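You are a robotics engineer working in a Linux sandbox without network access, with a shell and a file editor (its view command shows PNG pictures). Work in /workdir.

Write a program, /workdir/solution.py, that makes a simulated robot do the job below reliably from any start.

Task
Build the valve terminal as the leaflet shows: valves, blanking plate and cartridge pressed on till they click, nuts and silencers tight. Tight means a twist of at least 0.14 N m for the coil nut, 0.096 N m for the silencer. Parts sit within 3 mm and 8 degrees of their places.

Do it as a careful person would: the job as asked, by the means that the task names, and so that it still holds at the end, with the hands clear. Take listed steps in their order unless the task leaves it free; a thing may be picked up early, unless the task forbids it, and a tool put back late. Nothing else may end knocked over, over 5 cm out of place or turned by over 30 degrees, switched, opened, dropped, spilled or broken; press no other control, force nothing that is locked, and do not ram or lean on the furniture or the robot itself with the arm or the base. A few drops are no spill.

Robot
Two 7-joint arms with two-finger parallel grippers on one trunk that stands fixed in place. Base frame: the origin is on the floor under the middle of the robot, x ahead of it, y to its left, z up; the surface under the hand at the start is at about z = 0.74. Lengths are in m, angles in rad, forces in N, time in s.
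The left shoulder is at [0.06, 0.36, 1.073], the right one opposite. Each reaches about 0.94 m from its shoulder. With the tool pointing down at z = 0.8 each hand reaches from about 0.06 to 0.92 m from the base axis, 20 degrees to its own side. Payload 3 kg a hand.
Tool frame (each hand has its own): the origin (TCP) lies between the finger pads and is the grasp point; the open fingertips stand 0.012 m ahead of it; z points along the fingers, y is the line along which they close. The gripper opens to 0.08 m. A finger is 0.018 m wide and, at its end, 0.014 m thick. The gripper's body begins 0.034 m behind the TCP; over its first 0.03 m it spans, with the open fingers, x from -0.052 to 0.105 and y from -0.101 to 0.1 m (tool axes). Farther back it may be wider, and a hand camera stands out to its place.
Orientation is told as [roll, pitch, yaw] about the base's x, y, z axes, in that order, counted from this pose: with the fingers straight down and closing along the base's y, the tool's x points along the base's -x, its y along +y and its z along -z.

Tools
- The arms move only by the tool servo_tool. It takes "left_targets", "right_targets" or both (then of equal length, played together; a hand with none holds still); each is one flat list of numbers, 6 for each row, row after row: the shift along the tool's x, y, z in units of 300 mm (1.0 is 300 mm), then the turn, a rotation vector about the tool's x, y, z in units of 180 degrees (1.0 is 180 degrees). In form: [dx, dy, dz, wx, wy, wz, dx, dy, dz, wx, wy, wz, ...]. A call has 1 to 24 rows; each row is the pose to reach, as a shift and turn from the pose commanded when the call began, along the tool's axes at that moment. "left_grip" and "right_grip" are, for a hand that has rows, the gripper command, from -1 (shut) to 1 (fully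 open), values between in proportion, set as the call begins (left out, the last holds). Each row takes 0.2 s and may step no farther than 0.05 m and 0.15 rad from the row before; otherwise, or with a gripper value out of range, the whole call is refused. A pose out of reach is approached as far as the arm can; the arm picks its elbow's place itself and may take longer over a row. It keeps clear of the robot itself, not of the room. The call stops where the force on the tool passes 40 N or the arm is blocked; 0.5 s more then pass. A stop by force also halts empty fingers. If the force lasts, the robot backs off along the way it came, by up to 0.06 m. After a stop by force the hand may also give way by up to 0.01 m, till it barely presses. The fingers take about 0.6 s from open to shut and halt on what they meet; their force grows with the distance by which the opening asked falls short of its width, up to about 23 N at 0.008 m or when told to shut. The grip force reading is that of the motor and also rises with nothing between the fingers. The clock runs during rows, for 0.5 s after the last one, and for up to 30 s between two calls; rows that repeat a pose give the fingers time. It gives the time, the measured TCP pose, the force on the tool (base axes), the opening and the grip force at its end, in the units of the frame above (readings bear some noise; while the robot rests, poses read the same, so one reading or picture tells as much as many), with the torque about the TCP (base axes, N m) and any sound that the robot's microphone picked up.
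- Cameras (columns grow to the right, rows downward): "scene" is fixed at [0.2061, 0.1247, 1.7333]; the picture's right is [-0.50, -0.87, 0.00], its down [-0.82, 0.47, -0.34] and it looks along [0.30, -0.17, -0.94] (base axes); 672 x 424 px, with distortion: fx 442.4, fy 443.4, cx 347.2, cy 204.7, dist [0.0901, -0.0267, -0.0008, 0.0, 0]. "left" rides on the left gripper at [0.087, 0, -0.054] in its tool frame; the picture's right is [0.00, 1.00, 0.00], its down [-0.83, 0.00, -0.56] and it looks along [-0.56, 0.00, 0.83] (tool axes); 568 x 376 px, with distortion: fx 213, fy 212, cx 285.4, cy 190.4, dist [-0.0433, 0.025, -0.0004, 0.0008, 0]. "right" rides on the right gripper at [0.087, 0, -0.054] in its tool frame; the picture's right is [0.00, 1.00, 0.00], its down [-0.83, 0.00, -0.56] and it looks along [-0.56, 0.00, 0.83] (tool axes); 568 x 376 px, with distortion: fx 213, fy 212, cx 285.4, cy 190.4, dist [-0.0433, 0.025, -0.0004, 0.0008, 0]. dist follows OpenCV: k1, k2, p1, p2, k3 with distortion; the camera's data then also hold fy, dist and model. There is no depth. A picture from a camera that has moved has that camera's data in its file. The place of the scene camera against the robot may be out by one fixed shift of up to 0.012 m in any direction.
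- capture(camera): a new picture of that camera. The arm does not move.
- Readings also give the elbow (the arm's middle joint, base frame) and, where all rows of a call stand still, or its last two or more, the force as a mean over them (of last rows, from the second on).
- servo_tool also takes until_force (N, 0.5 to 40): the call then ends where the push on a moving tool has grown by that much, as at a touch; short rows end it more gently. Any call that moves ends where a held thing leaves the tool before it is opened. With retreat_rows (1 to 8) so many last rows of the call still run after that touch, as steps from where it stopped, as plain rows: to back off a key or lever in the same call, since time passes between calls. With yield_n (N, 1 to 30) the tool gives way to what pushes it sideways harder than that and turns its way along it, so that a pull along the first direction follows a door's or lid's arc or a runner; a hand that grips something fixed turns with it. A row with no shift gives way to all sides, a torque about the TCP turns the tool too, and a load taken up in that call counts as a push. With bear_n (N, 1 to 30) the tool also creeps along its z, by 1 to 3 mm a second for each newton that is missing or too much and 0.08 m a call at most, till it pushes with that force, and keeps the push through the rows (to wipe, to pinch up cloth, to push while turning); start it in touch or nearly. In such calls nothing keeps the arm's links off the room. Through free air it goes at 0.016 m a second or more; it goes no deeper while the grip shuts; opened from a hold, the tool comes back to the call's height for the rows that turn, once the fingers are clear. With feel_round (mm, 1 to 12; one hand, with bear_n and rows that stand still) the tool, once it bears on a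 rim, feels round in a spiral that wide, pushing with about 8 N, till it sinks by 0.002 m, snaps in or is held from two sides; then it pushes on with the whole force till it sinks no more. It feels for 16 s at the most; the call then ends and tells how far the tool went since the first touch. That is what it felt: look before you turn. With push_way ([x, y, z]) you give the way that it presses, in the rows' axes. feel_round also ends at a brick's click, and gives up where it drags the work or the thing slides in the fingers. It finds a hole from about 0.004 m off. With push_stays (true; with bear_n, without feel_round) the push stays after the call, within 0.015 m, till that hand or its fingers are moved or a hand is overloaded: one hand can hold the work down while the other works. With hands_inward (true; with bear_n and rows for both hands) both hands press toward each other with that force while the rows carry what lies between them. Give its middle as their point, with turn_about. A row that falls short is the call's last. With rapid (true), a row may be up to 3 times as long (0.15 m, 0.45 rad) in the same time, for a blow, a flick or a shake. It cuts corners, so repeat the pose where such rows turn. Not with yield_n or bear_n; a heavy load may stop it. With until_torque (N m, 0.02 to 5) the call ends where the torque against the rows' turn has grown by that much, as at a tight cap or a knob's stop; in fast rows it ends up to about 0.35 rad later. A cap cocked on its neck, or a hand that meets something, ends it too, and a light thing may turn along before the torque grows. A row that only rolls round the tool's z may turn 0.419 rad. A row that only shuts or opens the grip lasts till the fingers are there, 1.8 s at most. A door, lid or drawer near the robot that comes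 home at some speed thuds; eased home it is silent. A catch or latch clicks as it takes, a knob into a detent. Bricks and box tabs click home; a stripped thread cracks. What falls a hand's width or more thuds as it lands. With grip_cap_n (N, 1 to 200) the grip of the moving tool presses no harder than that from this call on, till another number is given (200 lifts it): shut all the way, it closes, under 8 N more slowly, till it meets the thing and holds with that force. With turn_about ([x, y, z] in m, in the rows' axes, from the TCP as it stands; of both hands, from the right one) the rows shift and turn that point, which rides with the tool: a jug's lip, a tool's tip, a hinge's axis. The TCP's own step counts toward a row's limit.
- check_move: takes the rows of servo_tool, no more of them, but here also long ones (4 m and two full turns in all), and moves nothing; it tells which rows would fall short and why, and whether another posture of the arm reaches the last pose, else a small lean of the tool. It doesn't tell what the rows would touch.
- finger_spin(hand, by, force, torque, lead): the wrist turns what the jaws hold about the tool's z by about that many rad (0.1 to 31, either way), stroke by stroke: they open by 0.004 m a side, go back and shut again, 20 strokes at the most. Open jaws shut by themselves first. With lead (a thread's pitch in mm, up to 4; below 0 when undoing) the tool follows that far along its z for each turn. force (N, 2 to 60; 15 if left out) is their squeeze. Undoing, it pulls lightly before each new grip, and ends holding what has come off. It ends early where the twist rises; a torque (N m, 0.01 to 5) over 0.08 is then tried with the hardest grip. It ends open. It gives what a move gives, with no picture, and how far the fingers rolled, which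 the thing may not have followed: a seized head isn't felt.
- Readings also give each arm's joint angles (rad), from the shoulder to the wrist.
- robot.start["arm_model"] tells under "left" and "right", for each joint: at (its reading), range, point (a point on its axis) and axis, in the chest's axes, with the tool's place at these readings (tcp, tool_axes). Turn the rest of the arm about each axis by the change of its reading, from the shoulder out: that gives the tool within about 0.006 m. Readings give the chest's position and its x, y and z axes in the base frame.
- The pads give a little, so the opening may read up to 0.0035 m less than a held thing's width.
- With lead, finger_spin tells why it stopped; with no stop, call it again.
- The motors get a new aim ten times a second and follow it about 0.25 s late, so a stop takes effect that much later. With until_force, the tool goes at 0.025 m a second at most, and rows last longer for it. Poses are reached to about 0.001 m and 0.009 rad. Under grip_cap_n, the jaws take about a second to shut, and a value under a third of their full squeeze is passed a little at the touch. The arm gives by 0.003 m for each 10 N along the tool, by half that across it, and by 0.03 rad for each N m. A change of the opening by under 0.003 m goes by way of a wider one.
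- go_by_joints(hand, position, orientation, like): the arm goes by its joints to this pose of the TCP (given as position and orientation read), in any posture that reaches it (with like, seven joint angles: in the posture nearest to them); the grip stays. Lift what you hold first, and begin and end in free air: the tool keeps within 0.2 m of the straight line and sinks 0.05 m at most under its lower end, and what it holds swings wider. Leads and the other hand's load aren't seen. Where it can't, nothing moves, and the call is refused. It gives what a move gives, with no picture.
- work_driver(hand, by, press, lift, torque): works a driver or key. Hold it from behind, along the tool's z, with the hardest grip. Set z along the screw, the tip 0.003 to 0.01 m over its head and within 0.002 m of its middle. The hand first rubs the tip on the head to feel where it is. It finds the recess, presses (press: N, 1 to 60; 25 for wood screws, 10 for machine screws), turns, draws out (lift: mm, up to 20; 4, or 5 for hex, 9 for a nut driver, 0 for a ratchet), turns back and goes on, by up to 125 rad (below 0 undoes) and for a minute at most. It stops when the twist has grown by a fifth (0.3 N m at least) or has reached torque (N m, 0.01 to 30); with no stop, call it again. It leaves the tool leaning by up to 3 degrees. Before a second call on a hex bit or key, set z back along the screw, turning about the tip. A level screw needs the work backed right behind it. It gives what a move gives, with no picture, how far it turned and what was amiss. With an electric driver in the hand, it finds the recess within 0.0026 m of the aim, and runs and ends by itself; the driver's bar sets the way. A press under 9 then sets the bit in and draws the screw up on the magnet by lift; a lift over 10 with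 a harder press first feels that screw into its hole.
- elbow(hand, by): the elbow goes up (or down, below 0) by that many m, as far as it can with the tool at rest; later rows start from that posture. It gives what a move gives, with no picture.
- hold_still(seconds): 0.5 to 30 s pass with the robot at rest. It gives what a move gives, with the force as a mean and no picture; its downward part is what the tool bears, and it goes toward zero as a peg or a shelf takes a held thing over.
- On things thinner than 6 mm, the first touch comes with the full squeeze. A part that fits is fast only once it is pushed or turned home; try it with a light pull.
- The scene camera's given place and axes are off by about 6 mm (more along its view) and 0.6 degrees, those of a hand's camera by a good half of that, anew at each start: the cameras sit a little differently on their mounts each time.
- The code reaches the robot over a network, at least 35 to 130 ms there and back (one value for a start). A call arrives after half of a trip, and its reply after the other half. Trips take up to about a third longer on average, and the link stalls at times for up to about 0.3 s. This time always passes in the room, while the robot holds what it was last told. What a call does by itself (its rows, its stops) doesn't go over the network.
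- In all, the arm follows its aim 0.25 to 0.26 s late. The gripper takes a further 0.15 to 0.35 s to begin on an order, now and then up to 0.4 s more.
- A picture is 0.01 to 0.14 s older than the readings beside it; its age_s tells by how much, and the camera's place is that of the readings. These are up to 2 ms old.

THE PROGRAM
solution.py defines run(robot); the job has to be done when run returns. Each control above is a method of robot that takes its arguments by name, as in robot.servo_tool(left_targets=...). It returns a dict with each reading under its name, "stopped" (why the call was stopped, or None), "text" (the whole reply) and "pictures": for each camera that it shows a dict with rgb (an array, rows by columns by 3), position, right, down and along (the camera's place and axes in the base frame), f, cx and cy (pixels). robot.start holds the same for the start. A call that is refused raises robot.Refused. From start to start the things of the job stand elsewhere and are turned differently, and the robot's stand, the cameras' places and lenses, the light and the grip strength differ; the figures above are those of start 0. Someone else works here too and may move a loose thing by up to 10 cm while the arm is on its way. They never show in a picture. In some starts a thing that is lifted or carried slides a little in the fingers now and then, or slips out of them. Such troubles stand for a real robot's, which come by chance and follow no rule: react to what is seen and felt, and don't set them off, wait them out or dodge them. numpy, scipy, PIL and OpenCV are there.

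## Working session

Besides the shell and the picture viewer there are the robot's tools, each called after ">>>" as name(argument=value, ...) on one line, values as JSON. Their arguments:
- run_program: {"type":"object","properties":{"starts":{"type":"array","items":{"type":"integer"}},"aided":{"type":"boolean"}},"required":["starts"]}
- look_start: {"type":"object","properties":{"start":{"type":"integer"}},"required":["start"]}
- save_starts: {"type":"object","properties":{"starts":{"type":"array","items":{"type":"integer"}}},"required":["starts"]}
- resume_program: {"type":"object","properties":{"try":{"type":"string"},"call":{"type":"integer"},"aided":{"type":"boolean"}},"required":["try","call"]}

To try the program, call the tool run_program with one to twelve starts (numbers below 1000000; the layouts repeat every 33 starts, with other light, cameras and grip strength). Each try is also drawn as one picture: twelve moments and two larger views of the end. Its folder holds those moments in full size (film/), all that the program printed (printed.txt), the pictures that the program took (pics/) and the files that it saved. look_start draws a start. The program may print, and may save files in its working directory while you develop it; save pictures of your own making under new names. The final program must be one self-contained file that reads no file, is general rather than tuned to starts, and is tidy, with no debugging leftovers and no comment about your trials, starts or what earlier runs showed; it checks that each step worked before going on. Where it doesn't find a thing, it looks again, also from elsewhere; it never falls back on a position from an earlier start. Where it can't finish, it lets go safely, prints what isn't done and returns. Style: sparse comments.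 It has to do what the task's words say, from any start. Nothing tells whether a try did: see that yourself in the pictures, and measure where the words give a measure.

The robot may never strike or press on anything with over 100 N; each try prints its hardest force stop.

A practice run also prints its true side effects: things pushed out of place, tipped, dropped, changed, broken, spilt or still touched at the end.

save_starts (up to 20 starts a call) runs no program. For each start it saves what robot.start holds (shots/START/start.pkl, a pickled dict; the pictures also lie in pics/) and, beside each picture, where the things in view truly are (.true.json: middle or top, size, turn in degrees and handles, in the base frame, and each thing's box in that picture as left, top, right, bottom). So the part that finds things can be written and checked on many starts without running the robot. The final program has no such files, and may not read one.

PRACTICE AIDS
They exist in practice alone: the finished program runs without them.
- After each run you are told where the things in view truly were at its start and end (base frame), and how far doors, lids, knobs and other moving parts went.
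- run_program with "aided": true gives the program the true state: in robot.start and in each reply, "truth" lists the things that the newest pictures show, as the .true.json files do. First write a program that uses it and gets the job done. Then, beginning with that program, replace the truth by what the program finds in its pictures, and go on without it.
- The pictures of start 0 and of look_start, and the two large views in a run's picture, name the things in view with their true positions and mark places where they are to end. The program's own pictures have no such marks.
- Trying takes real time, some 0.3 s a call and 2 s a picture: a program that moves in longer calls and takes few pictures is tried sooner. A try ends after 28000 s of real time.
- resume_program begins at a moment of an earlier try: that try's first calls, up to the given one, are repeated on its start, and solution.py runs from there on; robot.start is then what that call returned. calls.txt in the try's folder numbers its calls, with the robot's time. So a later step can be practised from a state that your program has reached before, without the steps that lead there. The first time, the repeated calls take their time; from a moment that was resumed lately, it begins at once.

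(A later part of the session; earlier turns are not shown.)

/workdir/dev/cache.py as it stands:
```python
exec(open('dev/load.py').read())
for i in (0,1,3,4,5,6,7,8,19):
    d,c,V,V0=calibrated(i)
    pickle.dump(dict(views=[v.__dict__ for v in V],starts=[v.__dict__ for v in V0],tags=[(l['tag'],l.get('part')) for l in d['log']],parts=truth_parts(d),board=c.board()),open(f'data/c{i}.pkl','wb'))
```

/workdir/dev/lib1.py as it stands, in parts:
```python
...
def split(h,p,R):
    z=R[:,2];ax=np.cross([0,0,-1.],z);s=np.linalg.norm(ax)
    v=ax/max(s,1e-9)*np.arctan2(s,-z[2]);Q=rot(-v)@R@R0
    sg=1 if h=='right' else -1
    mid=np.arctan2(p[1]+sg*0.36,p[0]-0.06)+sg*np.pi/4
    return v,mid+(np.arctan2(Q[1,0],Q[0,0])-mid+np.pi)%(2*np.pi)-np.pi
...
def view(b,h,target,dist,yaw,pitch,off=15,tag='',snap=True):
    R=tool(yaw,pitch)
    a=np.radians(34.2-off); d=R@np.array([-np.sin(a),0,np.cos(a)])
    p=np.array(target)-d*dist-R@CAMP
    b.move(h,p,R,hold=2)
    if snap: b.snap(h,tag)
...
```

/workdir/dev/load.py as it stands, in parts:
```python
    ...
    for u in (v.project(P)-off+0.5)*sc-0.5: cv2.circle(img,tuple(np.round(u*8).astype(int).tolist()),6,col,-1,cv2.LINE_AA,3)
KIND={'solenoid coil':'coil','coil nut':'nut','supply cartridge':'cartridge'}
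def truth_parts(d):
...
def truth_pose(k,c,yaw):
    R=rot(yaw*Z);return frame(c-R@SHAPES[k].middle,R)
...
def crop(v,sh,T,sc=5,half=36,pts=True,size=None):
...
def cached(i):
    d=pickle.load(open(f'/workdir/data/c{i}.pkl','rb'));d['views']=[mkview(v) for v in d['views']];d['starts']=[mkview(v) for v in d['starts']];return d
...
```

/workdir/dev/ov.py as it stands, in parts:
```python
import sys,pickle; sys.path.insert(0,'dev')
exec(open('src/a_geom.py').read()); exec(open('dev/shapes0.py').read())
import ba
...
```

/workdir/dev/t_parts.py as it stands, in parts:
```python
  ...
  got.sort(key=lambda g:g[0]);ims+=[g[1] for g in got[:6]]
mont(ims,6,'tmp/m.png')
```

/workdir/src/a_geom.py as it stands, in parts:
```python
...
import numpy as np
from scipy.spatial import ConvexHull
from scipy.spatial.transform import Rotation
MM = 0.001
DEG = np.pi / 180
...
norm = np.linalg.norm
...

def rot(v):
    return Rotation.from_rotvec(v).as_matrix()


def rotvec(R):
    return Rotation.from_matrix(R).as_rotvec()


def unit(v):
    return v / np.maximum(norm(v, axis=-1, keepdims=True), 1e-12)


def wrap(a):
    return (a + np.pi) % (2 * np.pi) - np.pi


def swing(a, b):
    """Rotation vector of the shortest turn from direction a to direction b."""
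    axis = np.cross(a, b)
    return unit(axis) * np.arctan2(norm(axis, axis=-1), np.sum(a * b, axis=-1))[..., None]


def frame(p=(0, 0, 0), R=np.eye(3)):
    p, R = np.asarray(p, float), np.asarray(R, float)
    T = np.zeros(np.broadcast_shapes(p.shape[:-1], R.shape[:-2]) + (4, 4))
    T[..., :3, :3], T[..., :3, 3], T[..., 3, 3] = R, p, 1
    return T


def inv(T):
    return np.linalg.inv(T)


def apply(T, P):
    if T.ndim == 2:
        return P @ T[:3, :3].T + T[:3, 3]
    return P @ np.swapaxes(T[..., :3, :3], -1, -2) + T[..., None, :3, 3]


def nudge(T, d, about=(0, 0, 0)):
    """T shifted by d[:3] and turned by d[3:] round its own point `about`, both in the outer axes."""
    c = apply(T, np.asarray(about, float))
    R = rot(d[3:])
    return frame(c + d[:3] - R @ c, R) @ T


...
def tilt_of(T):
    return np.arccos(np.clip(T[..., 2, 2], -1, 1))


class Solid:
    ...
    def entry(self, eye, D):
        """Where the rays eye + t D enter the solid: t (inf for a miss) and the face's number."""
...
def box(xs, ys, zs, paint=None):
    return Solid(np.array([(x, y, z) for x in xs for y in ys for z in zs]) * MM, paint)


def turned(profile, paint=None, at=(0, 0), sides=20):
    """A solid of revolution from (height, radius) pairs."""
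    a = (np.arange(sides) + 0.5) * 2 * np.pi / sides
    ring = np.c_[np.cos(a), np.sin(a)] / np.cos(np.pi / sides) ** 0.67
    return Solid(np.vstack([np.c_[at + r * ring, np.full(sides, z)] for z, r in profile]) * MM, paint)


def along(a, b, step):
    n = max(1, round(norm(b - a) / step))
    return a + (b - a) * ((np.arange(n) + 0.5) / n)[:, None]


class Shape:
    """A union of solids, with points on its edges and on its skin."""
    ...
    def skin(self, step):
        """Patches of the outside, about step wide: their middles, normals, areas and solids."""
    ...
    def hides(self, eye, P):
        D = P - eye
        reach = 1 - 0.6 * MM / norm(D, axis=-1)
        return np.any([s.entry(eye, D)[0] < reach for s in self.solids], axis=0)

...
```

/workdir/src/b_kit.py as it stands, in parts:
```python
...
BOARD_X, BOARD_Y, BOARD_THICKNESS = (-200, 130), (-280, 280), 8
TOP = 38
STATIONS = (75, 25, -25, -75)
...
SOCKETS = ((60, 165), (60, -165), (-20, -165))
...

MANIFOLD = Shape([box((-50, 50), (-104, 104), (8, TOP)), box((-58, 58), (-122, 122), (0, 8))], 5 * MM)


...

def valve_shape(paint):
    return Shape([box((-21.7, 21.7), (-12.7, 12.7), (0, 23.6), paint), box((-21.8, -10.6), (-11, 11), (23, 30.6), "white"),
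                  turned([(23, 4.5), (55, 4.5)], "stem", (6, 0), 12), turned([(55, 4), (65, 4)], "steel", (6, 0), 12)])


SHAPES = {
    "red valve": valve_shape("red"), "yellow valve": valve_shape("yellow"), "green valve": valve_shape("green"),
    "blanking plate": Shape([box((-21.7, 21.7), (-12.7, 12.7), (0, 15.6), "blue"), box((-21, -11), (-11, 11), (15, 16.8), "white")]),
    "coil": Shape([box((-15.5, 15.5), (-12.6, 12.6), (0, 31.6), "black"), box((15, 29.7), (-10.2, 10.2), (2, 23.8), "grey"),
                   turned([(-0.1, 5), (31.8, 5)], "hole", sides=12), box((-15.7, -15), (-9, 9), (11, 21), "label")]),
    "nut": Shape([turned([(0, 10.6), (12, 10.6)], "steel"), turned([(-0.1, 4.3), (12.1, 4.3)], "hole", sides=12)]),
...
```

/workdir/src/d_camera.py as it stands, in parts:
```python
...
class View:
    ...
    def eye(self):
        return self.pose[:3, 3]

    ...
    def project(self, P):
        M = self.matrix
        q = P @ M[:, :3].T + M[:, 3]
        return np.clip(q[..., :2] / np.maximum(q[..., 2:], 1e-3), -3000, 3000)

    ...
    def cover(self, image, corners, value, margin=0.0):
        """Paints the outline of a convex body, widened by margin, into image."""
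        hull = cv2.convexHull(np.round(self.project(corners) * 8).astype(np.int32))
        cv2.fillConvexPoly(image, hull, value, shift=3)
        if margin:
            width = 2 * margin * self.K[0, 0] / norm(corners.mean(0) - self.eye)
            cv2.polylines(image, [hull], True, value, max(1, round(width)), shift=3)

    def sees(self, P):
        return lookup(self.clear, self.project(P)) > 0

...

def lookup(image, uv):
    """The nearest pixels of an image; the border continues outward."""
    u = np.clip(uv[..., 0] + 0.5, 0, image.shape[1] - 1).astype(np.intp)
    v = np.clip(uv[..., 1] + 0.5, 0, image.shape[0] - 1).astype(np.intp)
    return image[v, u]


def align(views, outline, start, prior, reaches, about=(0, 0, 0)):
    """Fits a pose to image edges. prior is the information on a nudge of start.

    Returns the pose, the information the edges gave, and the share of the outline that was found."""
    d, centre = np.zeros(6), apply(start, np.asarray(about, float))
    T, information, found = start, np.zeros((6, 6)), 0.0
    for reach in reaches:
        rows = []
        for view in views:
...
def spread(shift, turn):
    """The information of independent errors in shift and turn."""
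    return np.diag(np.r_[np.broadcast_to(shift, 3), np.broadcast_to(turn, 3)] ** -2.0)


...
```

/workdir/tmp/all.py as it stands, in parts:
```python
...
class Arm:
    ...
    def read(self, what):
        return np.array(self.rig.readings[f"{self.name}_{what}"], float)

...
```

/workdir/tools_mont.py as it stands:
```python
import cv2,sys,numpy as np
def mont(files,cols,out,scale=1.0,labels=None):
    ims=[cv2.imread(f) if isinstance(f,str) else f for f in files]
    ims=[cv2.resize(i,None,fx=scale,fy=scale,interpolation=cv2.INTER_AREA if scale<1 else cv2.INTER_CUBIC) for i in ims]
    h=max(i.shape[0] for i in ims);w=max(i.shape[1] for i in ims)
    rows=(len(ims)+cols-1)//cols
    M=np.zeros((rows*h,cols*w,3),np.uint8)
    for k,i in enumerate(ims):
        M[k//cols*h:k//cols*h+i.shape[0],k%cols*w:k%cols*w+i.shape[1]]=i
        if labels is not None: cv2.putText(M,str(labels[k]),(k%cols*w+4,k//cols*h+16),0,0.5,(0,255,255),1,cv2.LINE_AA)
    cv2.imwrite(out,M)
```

```bash
cd /workdir && python - <<'EOF'
s=open('src/b_kit.py').read()
s=s.replace('''MANIFOLD = Shape([box((-50, 50), (-104, 104), (8, TOP)), box((-58, 58), (-122, 122), (0, 8))], 5 * MM)
''','''MANIFOLD = Shape([box((-50, 50), (-104, 104), (0, TOP)), box((-58, 58), (-122, 122), (0, 14))], 5 * MM)
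FIXTURES = ([turned([(0, 10.5), (8, 10.5)], at=at) for at in SOCKETS]
            + [box((x * a, x * 65), (y * b, y * 129), (0, 9)) for x in (-1, 1) for y in (-1, 1) for a, b in ((45, 122), (58, 109))]
            + [turned([(TOP, radius), (TOP + 7, radius)], at=(x, y)) for y in STATIONS for x, radius in ((11, 4), (33, 5.5))])
''')
s=s[:s.index('def valve_shape')]+'''# Colours against the board's: log brightness facing up and facing sideways, red-green, green-blue; then their spreads.
PAINTS = {
    "red": (0.09, -0.69, 0.87, 0.05, 0.22, 0.40, 0.20, 0.05),
    "yellow": (0.40, -0.39, 0.26, 0.64, 0.20, 0.36, 0.06, 0.14),
    "green": (0.00, -0.73, -0.50, 0.44, 0.20, 0.32, 0.14, 0.10),
    "blue": (0.38, -0.45, -0.27, -0.43, 0.18, 0.38, 0.09, 0.10),
    "brass": (-0.06, -0.78, 0.26, 0.47, 0.30, 0.45, 0.08, 0.17),
    "bronze": (0.36, -0.10, 0.30, 0.39, 0.18, 0.22, 0.05, 0.07),
    "white": (0.90, 0.35, 0.03, 0.03, 0.20, 0.38, 0.06, 0.06),
    "steel": (0.74, -0.44, 0.02, 0.01, 0.22, 0.45, 0.04, 0.04),
    "mirror": (0.40, 0.00, 0.03, 0.04, 0.40, 0.40, 0.20, 0.20),
    "grey": (0.52, -0.28, 0.02, 0.01, 0.22, 0.35, 0.04, 0.04),
    "black": (-0.20, -1.13, 0.01, 0.00, 0.22, 0.47, 0.04, 0.04),
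    "hole": (-1.80, -1.80, 0.00, 0.00, 0.90, 0.90, 0.06, 0.08),
    "bore": (-0.35, -0.35, 0.01, 0.01, 0.50, 0.50, 0.04, 0.04),
}


class Kind:
    """A sort of part. Its origin is the middle of its foot; its first solid is its body."""

    def __init__(self, name, solids, round_=False):
        self.name, self.shape, self.round = name, Shape(solids), round_
        body = solids[0].corners
        self.core, self.girth = body.mean(0), np.ptp(body, axis=0).min() / 2
        self.paints = np.array([PAINTS[solid.paint] for solid in solids], np.float32)
        area = np.sum(self.shape.skin(0.02)[2])
        self.coarse, self.fine = self.shape.skin(np.sqrt(area / 70)), self.shape.skin(np.sqrt(area / 400))
        self.points = np.vstack([self.shape.edge[:, 0], self.fine[0]])
        self.marks = np.vstack([self.shape.corners[::2 if round_ else 1], self.coarse[0]])

    def outline(self, eye):
        P, tangents = self.shape.outline(eye)
        return P, tangents, np.zeros(len(P), bool)

    def apart(self, A, B):
        """How far two poses of this kind of part are from each other."""
        ends = self.core + 0.02 * np.array([Z, -Z] if self.round else [Z, -Z, X])
        return norm(apply(A, ends) - apply(B, ends), axis=-1).max(-1)


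def valve(paint):
    return Kind(f"{paint} valve", [
        box((-21.7, 21.7), (-12.7, 12.7), (0, 23.6), paint), box((-21.8, -10.6), (-11, 11), (23, 30.6), "white"),
        turned([(23, 4.5), (55, 4.5)], "mirror", (6, 0), 12), turned([(55, 4), (65, 4)], "white", (6, 0), 12)])


VALVES = [valve(paint) for paint in ("red", "yellow", "green")]
PLATE = Kind("blanking plate", [box((-21.7, 21.7), (-12.7, 12.7), (0, 15.6), "blue"), box((-21, -11), (-11, 11), (15, 16.8), "white")])
COIL = Kind("coil", [box((-15.5, 15.5), (-12.6, 12.6), (0, 31.6), "black"), box((15, 29.7), (-10.2, 10.2), (2, 23.8), "grey"),
                     turned([(-0.1, 5), (31.8, 5)], "hole", sides=12)])
NUT = Kind("coil nut", [turned([(0, 10.6), (12, 10.6)], "steel"), turned([(-0.1, 4.3), (12.1, 4.3)], "bore", sides=12)], True)
CARTRIDGE = Kind("cartridge", [turned([(8, 7.8), (27.2, 7.8)], "black"), turned([(0, 5), (8, 5)], "steel", sides=12),
                               turned([(27.2, 7.4), (30.6, 7.4)], "blue"), turned([(30, 2.8), (30.7, 2.8)], "hole", sides=12)], True)
SILENCER = Kind("silencer", [turned([(7.6, 9.3), (21, 9.3)], "brass"), turned([(21, 8), (36.5, 6.5)], "bronze"),
                             turned([(0, 5), (7.6, 5)], "brass", sides=12)], True)
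STOCK = {**dict.fromkeys(VALVES, 1), PLATE: 1, SILENCER: 2, COIL: 3, CARTRIDGE: 1, NUT: 3}


class Part:
    def __init__(self, kind, pose):
        self.kind, self.pose = kind, pose

    @property
    def centre(self):
        return apply(self.pose, self.kind.core)


class Relief:
    """A map of how high things stand on and round the board, in 1 mm cells."""

    CORNER = np.array([-0.45, -0.55])

    def __init__(self, parts=()):
        self.map = np.full((1100, 850), -BOARD_THICKNESS * MM, np.float32)
        for solid in [box(BOARD_X, BOARD_Y, (-1, 0))] + MANIFOLD.solids[::-1] + FIXTURES:
            hull = cv2.convexHull(np.round(self.cell(solid.corners) * 8).astype(np.int32))
            cv2.fillConvexPoly(self.map, hull, solid.corners[:, 2].max(), shift=3)
        for part in parts:
            self.heap(apply(part.pose, part.kind.points))

    def cell(self, P):
        return (P[..., :2] - self.CORNER) / MM

    def heap(self, P):
        low = np.clip(self.cell(P).min(0).astype(int) - 4, 0, None)
        window = self.map[low[1]:low[1] + 100, low[0]:low[0] + 100]
        u, v = np.clip(np.round(self.cell(P) - low).astype(int), 0, np.array(window.shape[::-1]) - 1).T
        patch = np.full_like(window, -1)
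        np.maximum.at(patch, (v, u), P[:, 2])
        np.maximum(window, cv2.morphologyEx(patch, cv2.MORPH_CLOSE, np.ones((7, 7))), out=window)

    def height(self, P):
        return lookup(self.map, self.cell(P))

    def drop(self, kind, poses):
        """The poses raised or lowered till the part touches."""
        P = apply(poses, kind.marks)
        return frame((self.height(P) - P[..., 2]).max(-1)[..., None] * Z) @ poses
'''
open('src/b_kit.py','w').write(s)
s=open('src/a_geom.py').read()
s=s.replace('''    c = apply(T, np.asarray(about, float))
    R = rot(d[3:])
    return frame(c + d[:3] - R @ c, R) @ T
''','''    c = apply(T, np.reshape(about, (1, 3)))[..., 0, :]
    return frame(c + d[..., :3], rot(d[..., 3:])) @ frame(-c) @ T
''')
s=s.replace('''def rot(v):
    return Rotation.from_rotvec(v).as_matrix()


def rotvec(R):
    return Rotation.from_matrix(R).as_rotvec()
''','''def rot(v):
    return Rotation.from_rotvec(np.reshape(v, (-1, 3))).as_matrix().reshape(np.shape(v) + (3,))


def rotvec(R):
    return Rotation.from_matrix(R.reshape(-1, 3, 3)).as_rotvec().reshape(R.shape[:-1])
''')
s=s.replace('''def along(a, b, step):''','''def lookup(image, uv):
    """The nearest pixels of an image; the border continues outward."""
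    u = np.clip(uv[..., 0] + 0.5, 0, image.shape[1] - 1).astype(np.intp)
    v = np.clip(uv[..., 1] + 0.5, 0, image.shape[0] - 1).astype(np.intp)
    return image[v, u]


def along(a, b, step):''')
open('src/a_geom.py','w').write(s)
s=open('src/d_camera.py').read()
a=s.index('def lookup(');b=s.index('def align(')
open('src/d_camera.py','w').write(s[:a]+s[b:])
EOF
cat > src/f_find.py <<'EOF'


# ---------------------------------------------------------------- finding the parts

def evidence(tone, paint, up):
    """Log odds that pixels show a paint rather than their background; up is how far the surface faces up."""
    up = np.clip(up, 0, 1)
    mean, width = (paint[..., k + 1] + (paint[..., k] - paint[..., k + 1]) * up for k in (0, 4))
    z = ((tone[..., 0] - mean) / width) ** 2
    z += ((tone[..., 1] - paint[..., 2]) / paint[..., 6]) ** 2 + ((tone[..., 2] - paint[..., 3]) / paint[..., 7]) ** 2
    density = 1 / (14 * width * paint[..., 6] * paint[..., 7] * np.square(np.square(1 + z / 6)))
    return np.log(0.1 + np.minimum(density / tone[..., 3], 20))


class Sight:
    """A view's pixels as brightness, two hues, how common that colour is there, and depth of what is known."""

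    def __init__(self, view, known=()):
        self.view = view
        rays = view.rays(np.stack(np.meshgrid(*map(np.arange, view.size)), -1))
        ground = view.eye[:2] - rays[..., :2] * view.eye[2] / np.minimum(rays[..., 2:], -1e-6)
        low, high = np.transpose([BOARD_X, BOARD_Y]) * MM
        region = ((ground > low) & (ground < high)).all(-1).astype(np.uint8)
        view.cover(region, MANIFOLD.corners, 2)
        depth = np.full(region.shape, 9.0)
        depth[region == 2] = np.min([s.entry(view.eye, rays[region == 2])[0] for s in MANIFOLD.solids], 0).clip(0, 9)
        self.free = view.clear.copy()
        for solid in FIXTURES:
            view.cover(self.free, solid.corners, 0, MM)
        for part in known:
            self.explain(part)
        board = view.rgb[(region == 1) & (self.free > 0)]
        colour = (view.rgb + np.float32(2)) / np.float32(np.median(board, 0) + 2 if len(board) > 500 else 80)
        light = colour.mean(-1)
        tone = np.dstack([np.log(light), *(-np.diff(colour) / (light[..., None] + 0.15)).transpose(2, 0, 1)])
        sizes, counts = (0.15, 0.04, 0.04), (36, 64, 64)
        bins = np.ravel_multi_index(((tone + (3.5, 1.2, 1.2)) / sizes).astype(int).transpose(2, 0, 1), counts, "clip")
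        usual = np.ones_like(light)
        for k in range(3):
            histogram = np.bincount(bins[(region == k) & (self.free > 0)], minlength=np.prod(counts))
            histogram = gaussian_filter(histogram.reshape(counts) / (histogram.sum() + 1.0), 0.8) / np.prod(sizes)
            usual[region == k] = histogram.ravel()[bins[region == k]] + 0.02
        self.tone = np.dstack([tone, usual, depth]).astype(np.float32)

    def explain(self, part):
        for solid in part.kind.shape.solids:
            self.view.cover(self.free, apply(part.pose, solid.corners), 0, 1.5 * MM)

    def likeness(self, kind, poses, fine=False):
        """For each pose, the evidence summed over the area that shows, and that area."""
        P, normals, areas, solids = kind.fine if fine else kind.coarse
        eyes = apply(inv(poses), self.view.eye[None])
        facing = np.sum(unit(np.float32(eyes - P)) * normals, -1)
        if fine:
            facing *= [~kind.shape.hides(eye[0], P + normals * 0.5 * MM) for eye in eyes]
        i, k = np.nonzero(facing > 0.1)
        q = apply(np.float32(self.view.matrix @ poses), P)[i, k]
        uv = q[:, :2] / np.maximum(q[:, 2:], 1e-3)
        tone = lookup(self.tone, uv)
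        weight = areas[k] * facing[i, k] * lookup(self.free, uv) * (q[:, 2] < tone[:, 4] + 3 * MM)
        odds = evidence(tone, kind.paints[solids[k]], np.float32(poses[:, 2, :3] @ normals.T)[i, k])
        return np.array([np.bincount(i, w, len(poses)) for w in (weight * odds, weight)])

    def heat(self, kind, P):
        """How much the picture round each point looks like the part's body."""
        tone = self.tone[::2, ::2]
        odds = np.maximum(evidence(tone, kind.paints[0], 0), evidence(tone, kind.paints[0], 1)).clip(-0.7)
        blur = 0.3 * max(kind.girth, 8 * MM) * self.view.K[0, 0] / self.view.eye[2]
        odds = cv2.GaussianBlur(odds * self.free[::2, ::2], (0, 0), blur)
        uv = self.view.project(P)
        return lookup(odds, uv / 2) * self.view.sees(P) * ((P - self.view.eye) @ self.view.pose[:3, 2] < lookup(self.tone[..., 4], uv))


def likeness(sights, kind, poses, fine=False):
    return sum((sight.likeness(kind, poses, fine) for sight in sights), np.zeros((2, len(poses))))


def quality(sights, kind, pose):
    """Mean evidence for a part at this pose; it shrinks where little of the part shows."""
    total, area = likeness(sights, kind, pose[None], True)[:, 0]
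    return total / (area + 0.05 * kind.fine[2].sum())


def climb(sights, kind, poses, vary, rounds):
    """Improves the most promising of the poses by trial; vary(poses, scale) gives poses near them."""
    scores = likeness(sights, kind, poses)[0]
    for keep, scale in rounds:
        chosen = []
        while len(chosen) < keep and scores.max() > -np.inf:
            chosen.append(poses[scores.argmax()])
            scores[kind.apart(poses, chosen[-1]) < 10 * MM * scale] = -np.inf
        poses = np.concatenate([chosen, vary(np.repeat(chosen, 30, 0), scale)])
        scores = likeness(sights, kind, poses)[0]
    return poses[scores.argmax()]


def settle(views, kind, pose, relief):
    """Refines a resting part's pose on its edges; one that is nearly upright stands flat."""
    if tilt_of(pose) > 4 * DEG:
        pose = align(views, kind.outline, pose, spread(2 * MM, 0.1), (3, 2, 1.5, 1.5), kind.core)[0]
    if tilt_of(pose) < 7 * DEG:
        pose = nudge(pose, np.r_[0, 0, 0, swing(pose[:3, 2], Z)], kind.core)
        pose[2, 3] = min(np.unique(relief.height(apply(pose, kind.marks))), key=lambda z: abs(z - pose[2, 3]))
        pose = align(views, kind.outline, pose, spread([2 * MM, 2 * MM, 1e-5], [1e-4, 1e-4, 0.1]), (2, 1.5, 1.5), kind.core)[0]
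    return pose


def examine(sights, kind, spot, relief, rng):
    """The resting pose near spot that best explains the pictures, and its quality."""
    sights = sorted((s for s in sights if s.view.sees(spot)), key=lambda s: norm(s.view.eye - spot))[:6]
    ups = [Z] * 4 + [X, X, -Z] if kind.round else [Z] * 5 + [X, -X, Y, Y, -Y, -Y, -Z]
    n = 300 if kind.round else 800
    ups = np.array(ups)[rng.integers(len(ups), size=n)] + 1e-6
    lean = rng.normal(0, 0.35, (n, 3)) * (rng.random((n, 1)) < 0.4)
    R = rot(lean) @ rot(rng.uniform(-np.pi, np.pi, (n, 1)) * Z) @ rot(swing(ups, Z))
    poses = relief.drop(kind, frame(spot + rng.normal(0, 0.4 * kind.girth, (n, 3)) - R @ kind.core, R))

    def vary(poses, scale):
        d = rng.normal(0, scale, (len(poses), 6)) * np.repeat([3 * MM, 0.2], 3)
        d[::2, 3:5] = 0
        return relief.drop(kind, nudge(poses, d, kind.core))

    pose = climb(sights, kind, poses, vary, ((12, 1), (10, 1), (8, 0.7), (5, 0.5), (3, 0.4), (2, 0.25)))
    pose = settle([s.view for s in sights], kind, pose, relief)
    return quality(sights, kind, pose), pose


def find_parts(sights, wanted, known, rng):
    """Looks for wanted[kind] more parts of each kind."""
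    xs, ys = np.arange(BOARD_X[0] - 70, BOARD_X[1] + 50, 3) * MM, np.arange(BOARD_Y[0] - 80, BOARD_Y[1] + 81, 3) * MM
    grid = np.stack(np.broadcast_arrays(xs[:, None], ys, 0), -1)
    relief, found = Relief(known), []
    for kind, count in wanted.items():
        if count <= 0:
            continue
        P = grid + (relief.height(grid) + max(kind.core[2] - 3 * MM, 9 * MM))[..., None] * Z
        heat = sum(s.heat(kind, P) for s in sights) / np.sqrt(sum(s.view.sees(P) * 1.0 for s in sights) + 1)
        tried = []
        while len(tried) < count + 5 and heat.max() > 0 and sum(q > SURE for q, _ in tried) < count:
            spot = P[np.unravel_index(heat.argmax(), heat.shape)]
            q, pose = examine(sights, kind, spot, relief, rng)
            heat[norm(P - spot, axis=-1) < 12 * MM] = 0
            if q > LIKELY:
                heat[norm(P - apply(pose, kind.core), axis=-1) < 2 * kind.girth] = 0
            tried.append((q, pose))
        for q, pose in sorted(tried, key=lambda t: -t[0]):
            if count and quality(sights, kind, pose) > LIKELY:
                found.append(Part(kind, pose))
                found[-1].q, found[-1].tried = q, [round(float(t[0]), 2) for t in tried]
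                relief.heap(apply(pose, kind.points))
                count -= 1
                for sight in sights:
                    sight.explain(found[-1])
    return found


SURE, LIKELY = 9, 0.3
EOF
sed -i 's/^from scipy.spatial import ConvexHull/from scipy.ndimage import gaussian_filter\nfrom scipy.spatial import ConvexHull/' src/a_geom.py
python - <<'EOF'
s=open('/workdir/dev/load.py').read()
s=s.replace("KIND={'solenoid coil':'coil','coil nut':'nut','supply cartridge':'cartridge'}","KIND={'solenoid coil':'coil','supply cartridge':'cartridge'}\nKINDS={k.name:k for k in STOCK};SHAPES={k.name:k.shape for k in STOCK}")
open('/workdir/dev/load.py','w').write(s)
EOF
python dev/cache.py
cat > dev/t_find.py <<'EOF'
exec(open('dev/load.py').read())
ims=[]
for i in [int(a) for a in sys.argv[1].split(',')]:
    d=cached(i);t=time.time()
    V=[v for v,(tag,_) in zip(d['views'],d['tags']) if tag=='survey']
    S=[Sight(v) for v in V];t1=time.time()
    F=find_parts(S,STOCK,[],np.random.default_rng(1))
    print(i,'found',len(F),'t %.1f %.1f'%(t1-t,time.time()-t1));last=None
    for p in F:
        c=apply(p.pose,p.kind.shape.middle);k,tc,yaw,tilt=min([x for x in d['parts'] if x[0]==p.kind.name],key=lambda x:norm(x[1]-c))
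        ye=0 if p.kind.round or tilt>60 else wrap(np.arctan2(p.pose[1,0],p.pose[0,0])-yaw)/DEG
        bad=norm(c-tc)>0.0015 or abs(tilt_of(p.pose)/DEG-tilt)>3 or abs(ye)>4
        if bad or p.kind is not last: print('   %-14s'%k,'q %.2f'%p.q,((c-tc)*1000).round(1),'tilt %.0f/%d yaw %.0f'%(tilt_of(p.pose)/DEG,tilt,ye),p.tried if p.kind is not last else '','BAD' if bad else '')
        last=p.kind
EOF
python dev/t_find.py 0,3,6,7
```

```text
0 found 13 t 0.9 18.3
   red valve      q 2.12 [ 0.1 -0.  -0.5] tilt 0/0 yaw -1 [2.12, 1.37, 1.39, 1.3, 2.11, 1.52] 
   yellow valve   q 2.14 [ 0.2 -0.1 -0.5] tilt 0/0 yaw 0 [2.14, -0.94, 2.14, 2.1, 2.09, -0.03] 
   green valve    q 1.84 [-0.   0.1 -0.5] tilt 0/0 yaw 0 [1.8, 1.84, 0.9, 0.9, 0.67, 1.79] 
   blanking plate q 2.13 [ 0.3 -0.3 -0.3] tilt 16/19 yaw 2 [2.12, 2.12, 2.13, 2.13, 2.12, 2.12] BAD
   silencer       q 2.75 [ 0.1 -0.1  0.2] tilt 0/0 yaw 0 [2.73, 2.56, 2.75, 2.58, 2.75, 2.59, 2.74] 
   coil           q 1.59 [-0.2 -0.1 -1. ] tilt 166/15 yaw -3 [0.98, 0.8, 1.59, 0.81, -0.22, 1.06, 0.83, 0.77] BAD
   coil           q 1.06 [ 3.1 -0.8 -1.9] tilt 92/0 yaw -1  BAD
   coil           q 0.98 [-2.8 -0.3 -1.3] tilt 88/0 yaw 0  BAD
   cartridge      q 2.33 [0.1 0.  0.4] tilt 0/0 yaw 0 [2.33, 0.69, 0.72, 0.67, 0.75, 0.64] 
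   coil nut       q 2.01 [ 0.2 -0.  -0. ] tilt 0/0 yaw 0 [2.01, 1.68, 0.18, 0.21, 1.66, 1.49, 0.23, 1.6] 
   coil nut       q 1.66 [-38.6 209.8  -2.8] tilt 61/0 yaw 0  BAD
3 found 13 t 1.0 18.1
   red valve      q 2.09 [ 0.   0.1 -0.5] tilt 0/0 yaw -0 [2.09, 2.05, 2.09, 2.09, 2.09, 2.05] 
   yellow valve   q 1.94 [-0.2  0.1 -0.5] tilt 0/0 yaw -1 [1.88, -0.76, 1.49, 1.94, 1.83, 1.83] 
   green valve    q 1.96 [-0.1 -0.1 -0.5] tilt 0/0 yaw -0 [1.96, 1.89, 0.99, 1.9, 1.1, 1.96] 
   blanking plate q 2.55 [0.1 0.1 0.4] tilt 0/0 yaw -1 [2.55, 2.55, 1.06, 2.54, 2.55, 1.83] 
   silencer       q 2.77 [-0.   0.2  0.2] tilt 0/0 yaw 0 [2.77, 2.61, 2.76, 2.61, 2.62, 2.75, 2.76] 
   coil           q 1.46 [-0.4  0.4 -0.2] tilt 0/0 yaw 1 [1.46, -0.19, 1.41, 1.28, 0.94, -0.19, -0.35, 0.9] 
   cartridge      q 2.26 [0.2 0.  0.3] tilt 0/0 yaw 0 [2.26, 2.21, -0.04, -0.11, 0.42, 0.28] 
   coil nut       q 2.18 [ 0.2 -0.1 -0. ] tilt 0/0 yaw 0 [2.18, 1.79, 2.18, 1.36, 1.33, 0.51, 1.93, 2.16] 
6 found 13 t 0.6 16.9
   red valve      q 2.16 [ 0.1  0.2 -0.5] tilt 0/0 yaw 1 [2.16, 1.13, 2.16, 2.16, 2.16, 2.16] 
   yellow valve   q 1.83 [ 0.1  0.2 -0.5] tilt 0/0 yaw 0 [1.83, 1.1, -0.97, 1.59, 1.43, -0.23] 
   green valve    q 2.07 [ 0.1  0.  -0.5] tilt 0/0 yaw -0 [2.02, 0.94, 2.07, 2.07, 2.04, 2.04] 
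   blanking plate q 2.24 [-0.2  0.2 -0.5] tilt 14/14 yaw 2 [2.24, 2.24, 2.24, 2.2, 2.24, 2.23] 
   silencer       q 2.77 [ 0.1 -0.1  0.2] tilt 0/0 yaw 0 [2.77, 2.45, 2.45, 2.77, 2.45, 2.77, 2.77] 
   coil           q 1.53 [ 0.8  0.3 -0.2] tilt 0/0 yaw 0 [1.12, 1.53, 1.4, 1.12, 1.2, -0.43, 1.36, 1.1] 
   coil           q 1.36 [2.8 0.7 0.2] tilt 9/0 yaw 3  BAD
   cartridge      q 2.29 [0.2 0.2 0.4] tilt 0/0 yaw 0 [2.29, 0.54, 0.58, 0.52, 0.47, 0.37] 
   coil nut       q 2.21 [ 0.2 -0.  -0. ] tilt 0/0 yaw 0 [2.21, 1.89, 0.21, 0.21, 0.73, 0.12, 0.24, 0.25] 
   coil nut       q 0.73 [-50.3  27.    6.6] tilt 95/0 yaw 0  BAD
7 found 13 t 0.9 17.4
   red valve      q 2.02 [-0.  -0.  -0.5] tilt 0/0 yaw -1 [2.02, 2.02, 2.01, 2.02, 2.02, 2.02] 
   yellow valve   q 2.18 [-0.9 -0.6 -0.8] tilt 89/90 yaw 0 [2.17, 2.17, -0.65, 2.18, 1.43, -0.4] 
   green valve    q 2.03 [ 0.2 -0.1 -0.5] tilt 0/0 yaw -0 [2.03, 1.18, 2.02, 2.03, 2.03, 2.03] 
   blanking plate q 2.43 [0.3 0.  0.4] tilt 0/0 yaw -0 [2.43, 2.43, 2.36, 2.36, 2.36, 1.53] 
   silencer       q 2.81 [ 0.  -0.2  0.2] tilt 0/0 yaw 0 [2.79, 2.77, 2.76, 2.79, 2.76, 2.81, 2.8] 
   coil           q 1.80 [ 0.7 -0.5 -0.2] tilt 0/0 yaw 2 [1.44, 1.8, 1.34, 1.45, 1.15, 0.68, 1.61, -0.48] 
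   cartridge      q 2.26 [0.  0.1 0.4] tilt 0/0 yaw 0 [2.26, 0.79, 0.04, 0.08, 0.0, -0.1] 
   coil nut       q 2.27 [ 0. -0. -0.] tilt 0/0 yaw 0 [2.15, 2.22, 2.17, 2.27, 2.18, 2.19, 1.6, 0.41] 
```

```bash
cd /workdir && cat > dev/t_coil.py <<'EOF'
exec(open('dev/load.py').read())
rng=np.random.default_rng(0);kind=COIL;ims=[]
for i in (0,6,3):
    d=cached(i)
    V=[v for v,(tag,_) in zip(d['views'],d['tags']) if tag=='survey'];S0=[Sight(v) for v in V];relief=Relief()
    for k,c,yaw,tilt in d['parts']:
        if k!='coil': continue
        T=truth_pose(k,c,yaw);spot=apply(T,kind.core)
        S=sorted((s for s in S0 if s.view.sees(spot)),key=lambda s:norm(s.view.eye-spot))[:6];W=[s.view for s in S]
        print(i,(c*1000).round(),tilt,len(S))
        def vary(poses, scale):
            d = rng.normal(0, scale, (len(poses), 6)) * np.repeat([3 * MM, 0.2], 3);d[::2, 3:5] = 0
            return relief.drop(kind, nudge(poses, d, kind.core))
        out=[]
        for roll in (0,90,180,270):
            T1=relief.drop(kind,(T@nudge(np.eye(4),np.r_[0,0,0,roll*DEG,0,0],kind.core))[None])
            p=climb(S,kind,T1,vary,((1,.7),(3,.5),(2,.4),(2,.25)));p=settle(W,kind,p,relief)
            f=align(W,kind.outline,p,spread(1e-5,1e-4),(1.5,),kind.core)[2]
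            l=likeness(S,kind,p[None],True)[:,0]*1e3
            out.append('t%3.0f c%5.2f f%5.2f q%.2f e%.2f'%(tilt_of(p)/DEG,likeness(S,kind,p[None])[0,0]*1e3,l[0],quality(S,kind,p),f))
            if roll==0: p0=p
        print('    ',' | '.join(out))
        if i==0: ims+=[crop(v,kind.shape,p0,size=250,pts=False) for v in (W+W)[:6]]
mont(ims,6,'tmp/m.png')
EOF
python dev/t_coil.py
```

```text
0 [-216. -153.   12.] 15 5
     t 14 c13.82 f12.96 q1.70 e0.51 | t 78 c 9.23 f 9.62 q1.30 e0.32 | t166 c13.38 f12.42 q1.57 e0.46 | t 87 c10.50 f 9.75 q1.22 e0.34
0 [-97. -70.  16.] 0 6
     t  0 c11.21 f11.35 q1.37 e0.47 | t 92 c 9.54 f 9.33 q1.00 e0.31 | t177 c10.23 f10.38 q1.24 e0.39 | t 86 c11.95 f 9.19 q0.99 e0.24
0 [   5. -166.   16.] 0 6
     t  0 c10.78 f10.19 q1.38 e0.50 | t 86 c 9.74 f 8.82 q1.08 e0.28 | t177 c 9.58 f 9.04 q1.21 e0.48 | t 91 c 9.04 f 8.93 q1.07 e0.36
6 [  -4. -199.   16.] 0 6
     t  0 c 9.52 f 9.51 q1.20 e0.46 | t 92 c 8.64 f 8.29 q0.94 e0.34 | t177 c 7.75 f 8.28 q1.04 e0.45 | t 95 c 7.70 f 8.08 q0.93 e0.33
6 [ -98. -214.   16.] 0 6
     t  0 c11.09 f11.05 q1.40 e0.43 | t 80 c 8.80 f 7.54 q0.92 e0.29 | t176 c 9.65 f 9.52 q1.24 e0.40 | t 83 c11.66 f10.12 q1.15 e0.26
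6 [-179. -146.   16.] 0 5
     t  0 c13.18 f12.66 q1.52 e0.41 | t 98 c11.14 f 9.69 q1.17 e0.29 | t176 c12.47 f11.27 q1.38 e0.36 | t101 c11.66 f 8.33 q0.97 e0.25
3 [  47. -229.   16.] 0 6
     t  0 c13.73 f13.03 q1.45 e0.36 | t 89 c11.10 f 9.79 q1.03 e0.24 | t176 c12.91 f11.89 q1.29 e0.39 | t 86 c11.55 f10.48 q1.11 e0.30
3 [ -47. -191.   16.] 0 6
     t  0 c10.30 f10.31 q1.29 e0.41 | t 91 c 8.22 f 8.38 q0.95 e0.27 | t178 c 7.19 f 7.50 q0.96 e0.42 | t 94 c 9.20 f 7.02 q0.80 e0.31
3 [-232.  -59.    5.] 90 4
     t 14 c 5.40 f 4.20 q0.72 e0.18 | t 88 c 6.37 f 6.57 q1.00 e0.41 | t174 c 3.22 f 3.31 q0.51 e0.20 | t 88 c 6.37 f 4.87 q0.78 e0.21
```

View /workdir/tmp/m.png

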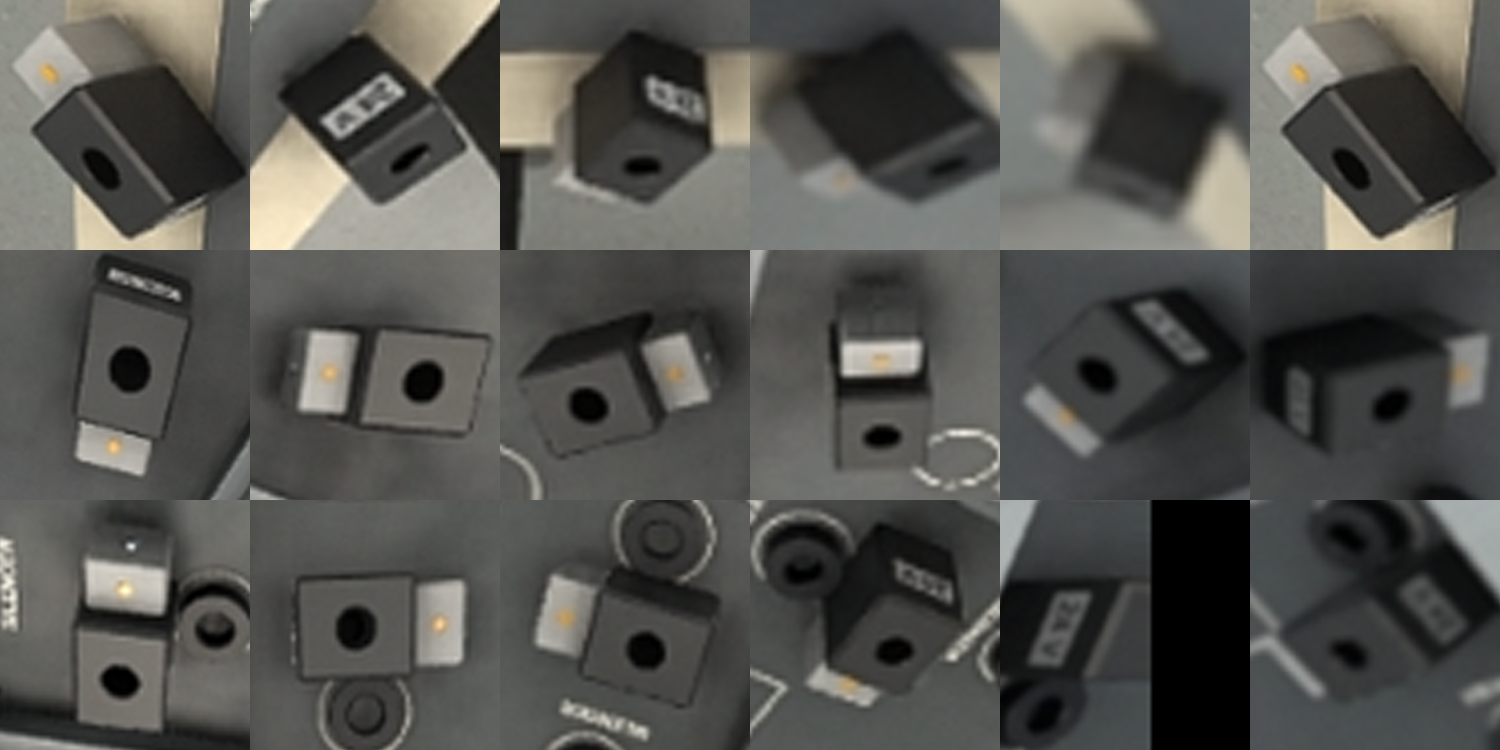

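```bash
cd /workdir && python - <<'EOF'
s=open('src/b_kit.py').read()
s=s.replace('''    "bore": (-0.35, -0.35, 0.01, 0.01, 0.50, 0.50, 0.04, 0.04),
}
''','''    "bore": (-0.35, -0.35, 0.01, 0.01, 0.45, 0.45, 0.04, 0.04),
    "amber": (0.60, 0.20, 0.16, 0.25, 0.30, 0.40, 0.06, 0.09),
    "label": (0.60, 0.10, 0.02, 0.01, 0.45, 0.45, 0.04, 0.04),
}
EMPHASIS = {"hole": 2.5, "bore": 2.5, "amber": 8}
''')
s=s.replace('''                     turned([(-0.1, 5), (31.8, 5)], "hole", sides=12)])
NUT''','''                     turned([(-0.1, 5), (31.8, 5)], "hole", sides=12), box((-15.7, -15), (-9.5, 9.5), (17, 26), "label"),
                     turned([(23, 1.6), (24.6, 1.6)], "amber", (23, 0), 6)])
NUT''')
s=s.replace('''        area = np.sum(self.shape.skin(0.02)[2])
''','''        self.emphasis = np.array([EMPHASIS.get(solid.paint, 1) for solid in solids])
        area = np.sum(self.shape.skin(0.02)[2])
''')
s=s.replace("def __init__(self, name, solids, round_=False):\n        self.name, self.shape, self.round = name, Shape(solids), round_","def __init__(self, name, clarity, solids, round_=False):\n        self.name, self.clarity, self.shape, self.round = name, clarity, Shape(solids), round_")
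s=s.replace('valve", [','valve", 2.0, [').replace('plate", [','plate", 2.2, [').replace('"coil", [','"coil", 1.5, [').replace('nut", [','nut", 1.7, [').replace('"cartridge", [','"cartridge", 2.2, [').replace('"silencer", [','"silencer", 2.7, [')
open('src/b_kit.py','w').write(s)
s=open('src/f_find.py').read()
s=s.replace("weight = areas[k] * facing[i, k]","weight = (areas * kind.emphasis[solids])[k] * facing[i, k]")
s=s[:s.index('def quality(')]+'''def quality(sights, kind, pose):
    """About 1 for a part that is plainly there, 0 or less where none is or little of it shows."""
    total, area = likeness(sights, kind, pose[None], True)[:, 0]
    return total / (area + 0.05 * kind.fine[2].sum()) / kind.clarity


def climb(sights, kind, poses, vary, rounds):
    """Improves the most promising of the poses by trial; vary(poses, scale) gives poses near them."""
    scores = likeness(sights, kind, poses)[0]
    for keep, scale in rounds:
        chosen = []
        while len(chosen) < keep and scores.max() > -np.inf:
            chosen.append(poses[scores.argmax()])
            scores[kind.apart(poses, chosen[-1]) < 10 * MM * scale] = -np.inf
        poses = np.concatenate([chosen, vary(np.repeat(chosen, 30, 0), scale)])
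        scores = likeness(sights, kind, poses)[0]
    return scores.max(), poses[scores.argmax()]


def settle(views, kind, pose, relief):
    """Refines a resting part's pose on its edges; one that is nearly upright stands flat."""
    if tilt_of(pose) > 4 * DEG:
        pose = align(views, kind.outline, pose, spread(2 * MM, 0.1), (3, 2, 2, 1.5, 1.5), kind.core)[0]
    if tilt_of(pose) < 7 * DEG:
        pose = nudge(pose, np.r_[0, 0, 0, swing(pose[:3, 2], Z)], kind.core)
        pose[2, 3] = min(np.unique(relief.height(apply(pose, kind.marks))), key=lambda z: abs(z - pose[2, 3]))
        pose = align(views, kind.outline, pose, spread([2 * MM, 2 * MM, 1e-5], [1e-4, 1e-4, 0.1]), (3, 2, 1.5), kind.core)[0]
    return pose


def examine(sights, kind, spot, relief, rng):
    """The resting pose near spot that best explains the pictures, and its quality."""
    sights = sorted((s for s in sights if s.view.sees(spot)), key=lambda s: norm(s.view.eye - spot))[:6]

    def seeds(up, lean):
        n = 40 if kind.round and up[2] and not lean else 120
        R = rot(rng.normal(0, lean, (n, 3))) @ rot(rng.uniform(-np.pi, np.pi, (n, 1)) * Z) @ rot(swing(up + 1e-6, Z))
        return relief.drop(kind, frame(spot + rng.normal(0, 0.4 * kind.girth, (n, 3)) - R @ kind.core, R))

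    def vary(poses, scale, lean=1):
        d = rng.normal(0, scale, (len(poses), 6)) * [3 * MM, 3 * MM, 0, 0.2 * lean, 0.2 * lean, 0.2]
        d[::2, 3:5] = 0
        return relief.drop(kind, nudge(poses, d, kind.core))

    rounds = (4, 1), (3, 0.8), (2, 0.5)
    sides = [X] if kind.round else [X, -X, Y, -Y]
    rivals = [climb(sights, kind, seeds(Z, 0), lambda poses, scale: vary(poses, scale, 0), rounds),
              climb(sights, kind, seeds(Z, 0.35), vary, rounds)]
    rivals += [climb(sights, kind, seeds(up, 0.15), vary, rounds) for up in sides + [-Z] * (kind is not NUT)]
    best = max(score for score, _ in rivals)
    poses = [climb(sights, kind, pose[None], vary, ((1, 0.5), (2, 0.4), (1, 0.25)))[1] if k else pose
             for k, (score, pose) in enumerate(rivals) if score >= best - 0.3 * abs(best)]
    poses = np.array([settle([s.view for s in sights], kind, pose, relief) for pose in poses])
    favour = 1 + 0.04 * (tilt_of(poses) < DEG) + 0.05 * (tilt_of(poses) < 45 * DEG)
    pose = poses[np.argmax(likeness(sights, kind, poses, True)[0] * favour)]
    return quality(sights, kind, pose), pose


def find_parts(sights, wanted, known, rng):
    """Looks for wanted[kind] more parts of each kind."""
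    xs, ys = np.arange(BOARD_X[0] - 70, BOARD_X[1] + 50, 3) * MM, np.arange(BOARD_Y[0] - 80, BOARD_Y[1] + 81, 3) * MM
    grid = np.stack(np.broadcast_arrays(xs[:, None], ys, 0), -1)
    relief, found = Relief(known), []

    def accept(part):
        found.append(part)
        relief.heap(apply(part.pose, part.kind.points))
        for sight in sights:
            sight.explain(part)

    for kind, count in wanted.items():
        P = grid + (relief.height(grid) + max(kind.core[2] - 3 * MM, 9 * MM))[..., None] * Z
        untried, doubtful = np.ones(P.shape[:2]), []
        while count > 0 and len(doubtful) < count + 4:
            heat = untried * sum(s.heat(kind, P) for s in sights) / np.sqrt(sum(s.view.sees(P) * 1.0 for s in sights) + 1)
            if heat.max() <= 0:
                break
            spot = P[np.unravel_index(heat.argmax(), heat.shape)]
            q, pose = examine(sights, kind, spot, relief, rng)
            untried[norm(P - spot, axis=-1) < 15 * MM] = 0
            LOG.append((kind.name, q, pose, heat.max(), spot))
            if q > 0.75:
                accept(Part(kind, pose))
                count -= 1
            else:
                doubtful.append((q, pose))
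        for _, pose in sorted(doubtful, key=lambda d: -d[0]):
            if count > 0 and quality(sights, kind, pose) > 0.5:
                accept(Part(kind, pose))
                count -= 1
    return found


LOG = []
'''
open('src/f_find.py','w').write(s)
EOF
cat > dev/t_find.py <<'EOF'
exec(open('dev/load.py').read())
ims=[];extra=int(sys.argv[2]) if len(sys.argv)>2 else 0
for i in [int(a) for a in sys.argv[1].split(',')]:
    d=cached(i);t=time.time();LOG.clear()
    V=[v for v,(tag,_) in zip(d['views'],d['tags']) if tag=='survey']
    S=[Sight(v) for v in V];t1=time.time()
    F=find_parts(S,{k:n+extra for k,n in STOCK.items()},[],np.random.default_rng(1))
    print(i,'found',len(F),'t %.1f %.1f'%(t1-t,time.time()-t1),' '.join('%s%.2f'%(l[0][:3] if l[0]!='coil nut' else 'nut',l[1]) for l in LOG))
    for p in F:
        c=apply(p.pose,p.kind.shape.middle);k,tc,yaw,tilt=min([x for x in d['parts'] if x[0]==p.kind.name],key=lambda x:norm(x[1]-c))
        ye=0 if p.kind.round or tilt>60 else wrap(np.arctan2(p.pose[1,0],p.pose[0,0])-yaw)/DEG
        bad=norm(c-tc)>0.0015 or abs(tilt_of(p.pose)/DEG-tilt)>3 or abs(ye)>4
        if bad: print('   %-14s'%k,(c*1000).round(),((c-tc)*1000).round(1),'tilt %.0f/%d yaw %.0f'%(tilt_of(p.pose)/DEG,tilt,ye))
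EOF
export OMP_NUM_THREADS=1; python dev/t_find.py 0,3,6,7 > tmp/a.txt & python dev/t_find.py 1,4,5,8,19; wait; cat tmp/a.txt
```

```text
1 found 12 t 1.2 13.2 red1.00 yel1.08 gre0.74 gre0.86 bla1.15 sil0.99 sil0.99 coi0.99 coi0.99 coi1.22 car0.89 nut1.07 nut1.09 nut0.16 nut0.20 nut0.15 nut0.18 nut0.04
   green valve    [-185.  302.    7.] [ 21.1  10.8 -22.2] tilt 84/14 yaw -2
4 found 12 t 0.8 9.8 red1.02 yel1.07 gre0.97 bla0.77 sil0.95 sil0.96 coi1.13 coi1.16 coi1.27 car0.32 car0.33 car0.39 car0.25 car0.09 nut0.99 nut0.92 nut0.84
   blanking plate [-205.  197.    6.] [ 5.8  0.9 -0.2] tilt 160/14 yaw -3
5 found 12 t 0.7 9.9 red1.11 yel0.93 gre0.91 bla1.12 sil1.03 sil0.99 coi1.31 coi1.01 coi1.36 car0.06 car0.54 car-0.00 car0.13 car0.31 nut1.11 nut0.86 nut0.45 nut0.16 nut0.08 nut0.17 nut-0.01
8 found 13 t 0.6 7.5 red1.04 yel1.05 gre1.06 bla1.06 sil0.93 sil0.71 sil0.80 coi1.14 coi1.28 coi1.26 car0.84 nut1.18 nut1.01 nut0.82
   silencer       [-224.  300.    6.] [-2.4  6.9 -5.3] tilt 69/0 yaw 0
19 found 12 t 0.6 11.2 red0.79 yel1.07 gre0.90 bla1.07 sil1.01 sil0.85 coi1.17 coi1.19 coi1.14 car0.84 nut0.33 nut0.34 nut0.69 nut0.29 nut0.27 nut0.73 nut0.67
0 found 13 t 1.3 11.2 red1.06 yel1.07 gre0.92 bla0.96 sil1.02 sil0.96 coi1.05 coi1.17 coi1.03 car0.91 nut1.07 nut0.97 nut0.20 nut0.96
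   blanking plate [ 50. 287.   7.] [ 0.2 -0.3 -0.4] tilt 16/19 yaw 3
   coil nut       [ 61. 329.   5.] [-37.4 209.4  -0.7] tilt 65/0 yaw 0
3 found 13 t 1.0 9.2 red1.05 yel0.94 gre0.98 bla1.16 sil1.02 sil0.97 coi1.07 coi-0.19 coi1.07 coi0.97 car0.90 nut1.17 nut0.99 nut0.77
6 found 13 t 0.7 8.2 red1.08 yel0.92 gre1.01 bla1.02 sil1.03 sil0.90 coi1.04 coi1.09 coi0.90 car0.91 nut1.24 nut1.03 nut0.18 nut0.14 nut-0.01 nut0.55 nut0.18
7 found 13 t 0.6 7.8 red1.01 yel1.09 gre1.01 bla1.10 sil1.04 sil1.02 coi1.18 coi1.20 coi1.05 car0.88 nut1.19 nut1.22 nut0.33 nut0.91
```

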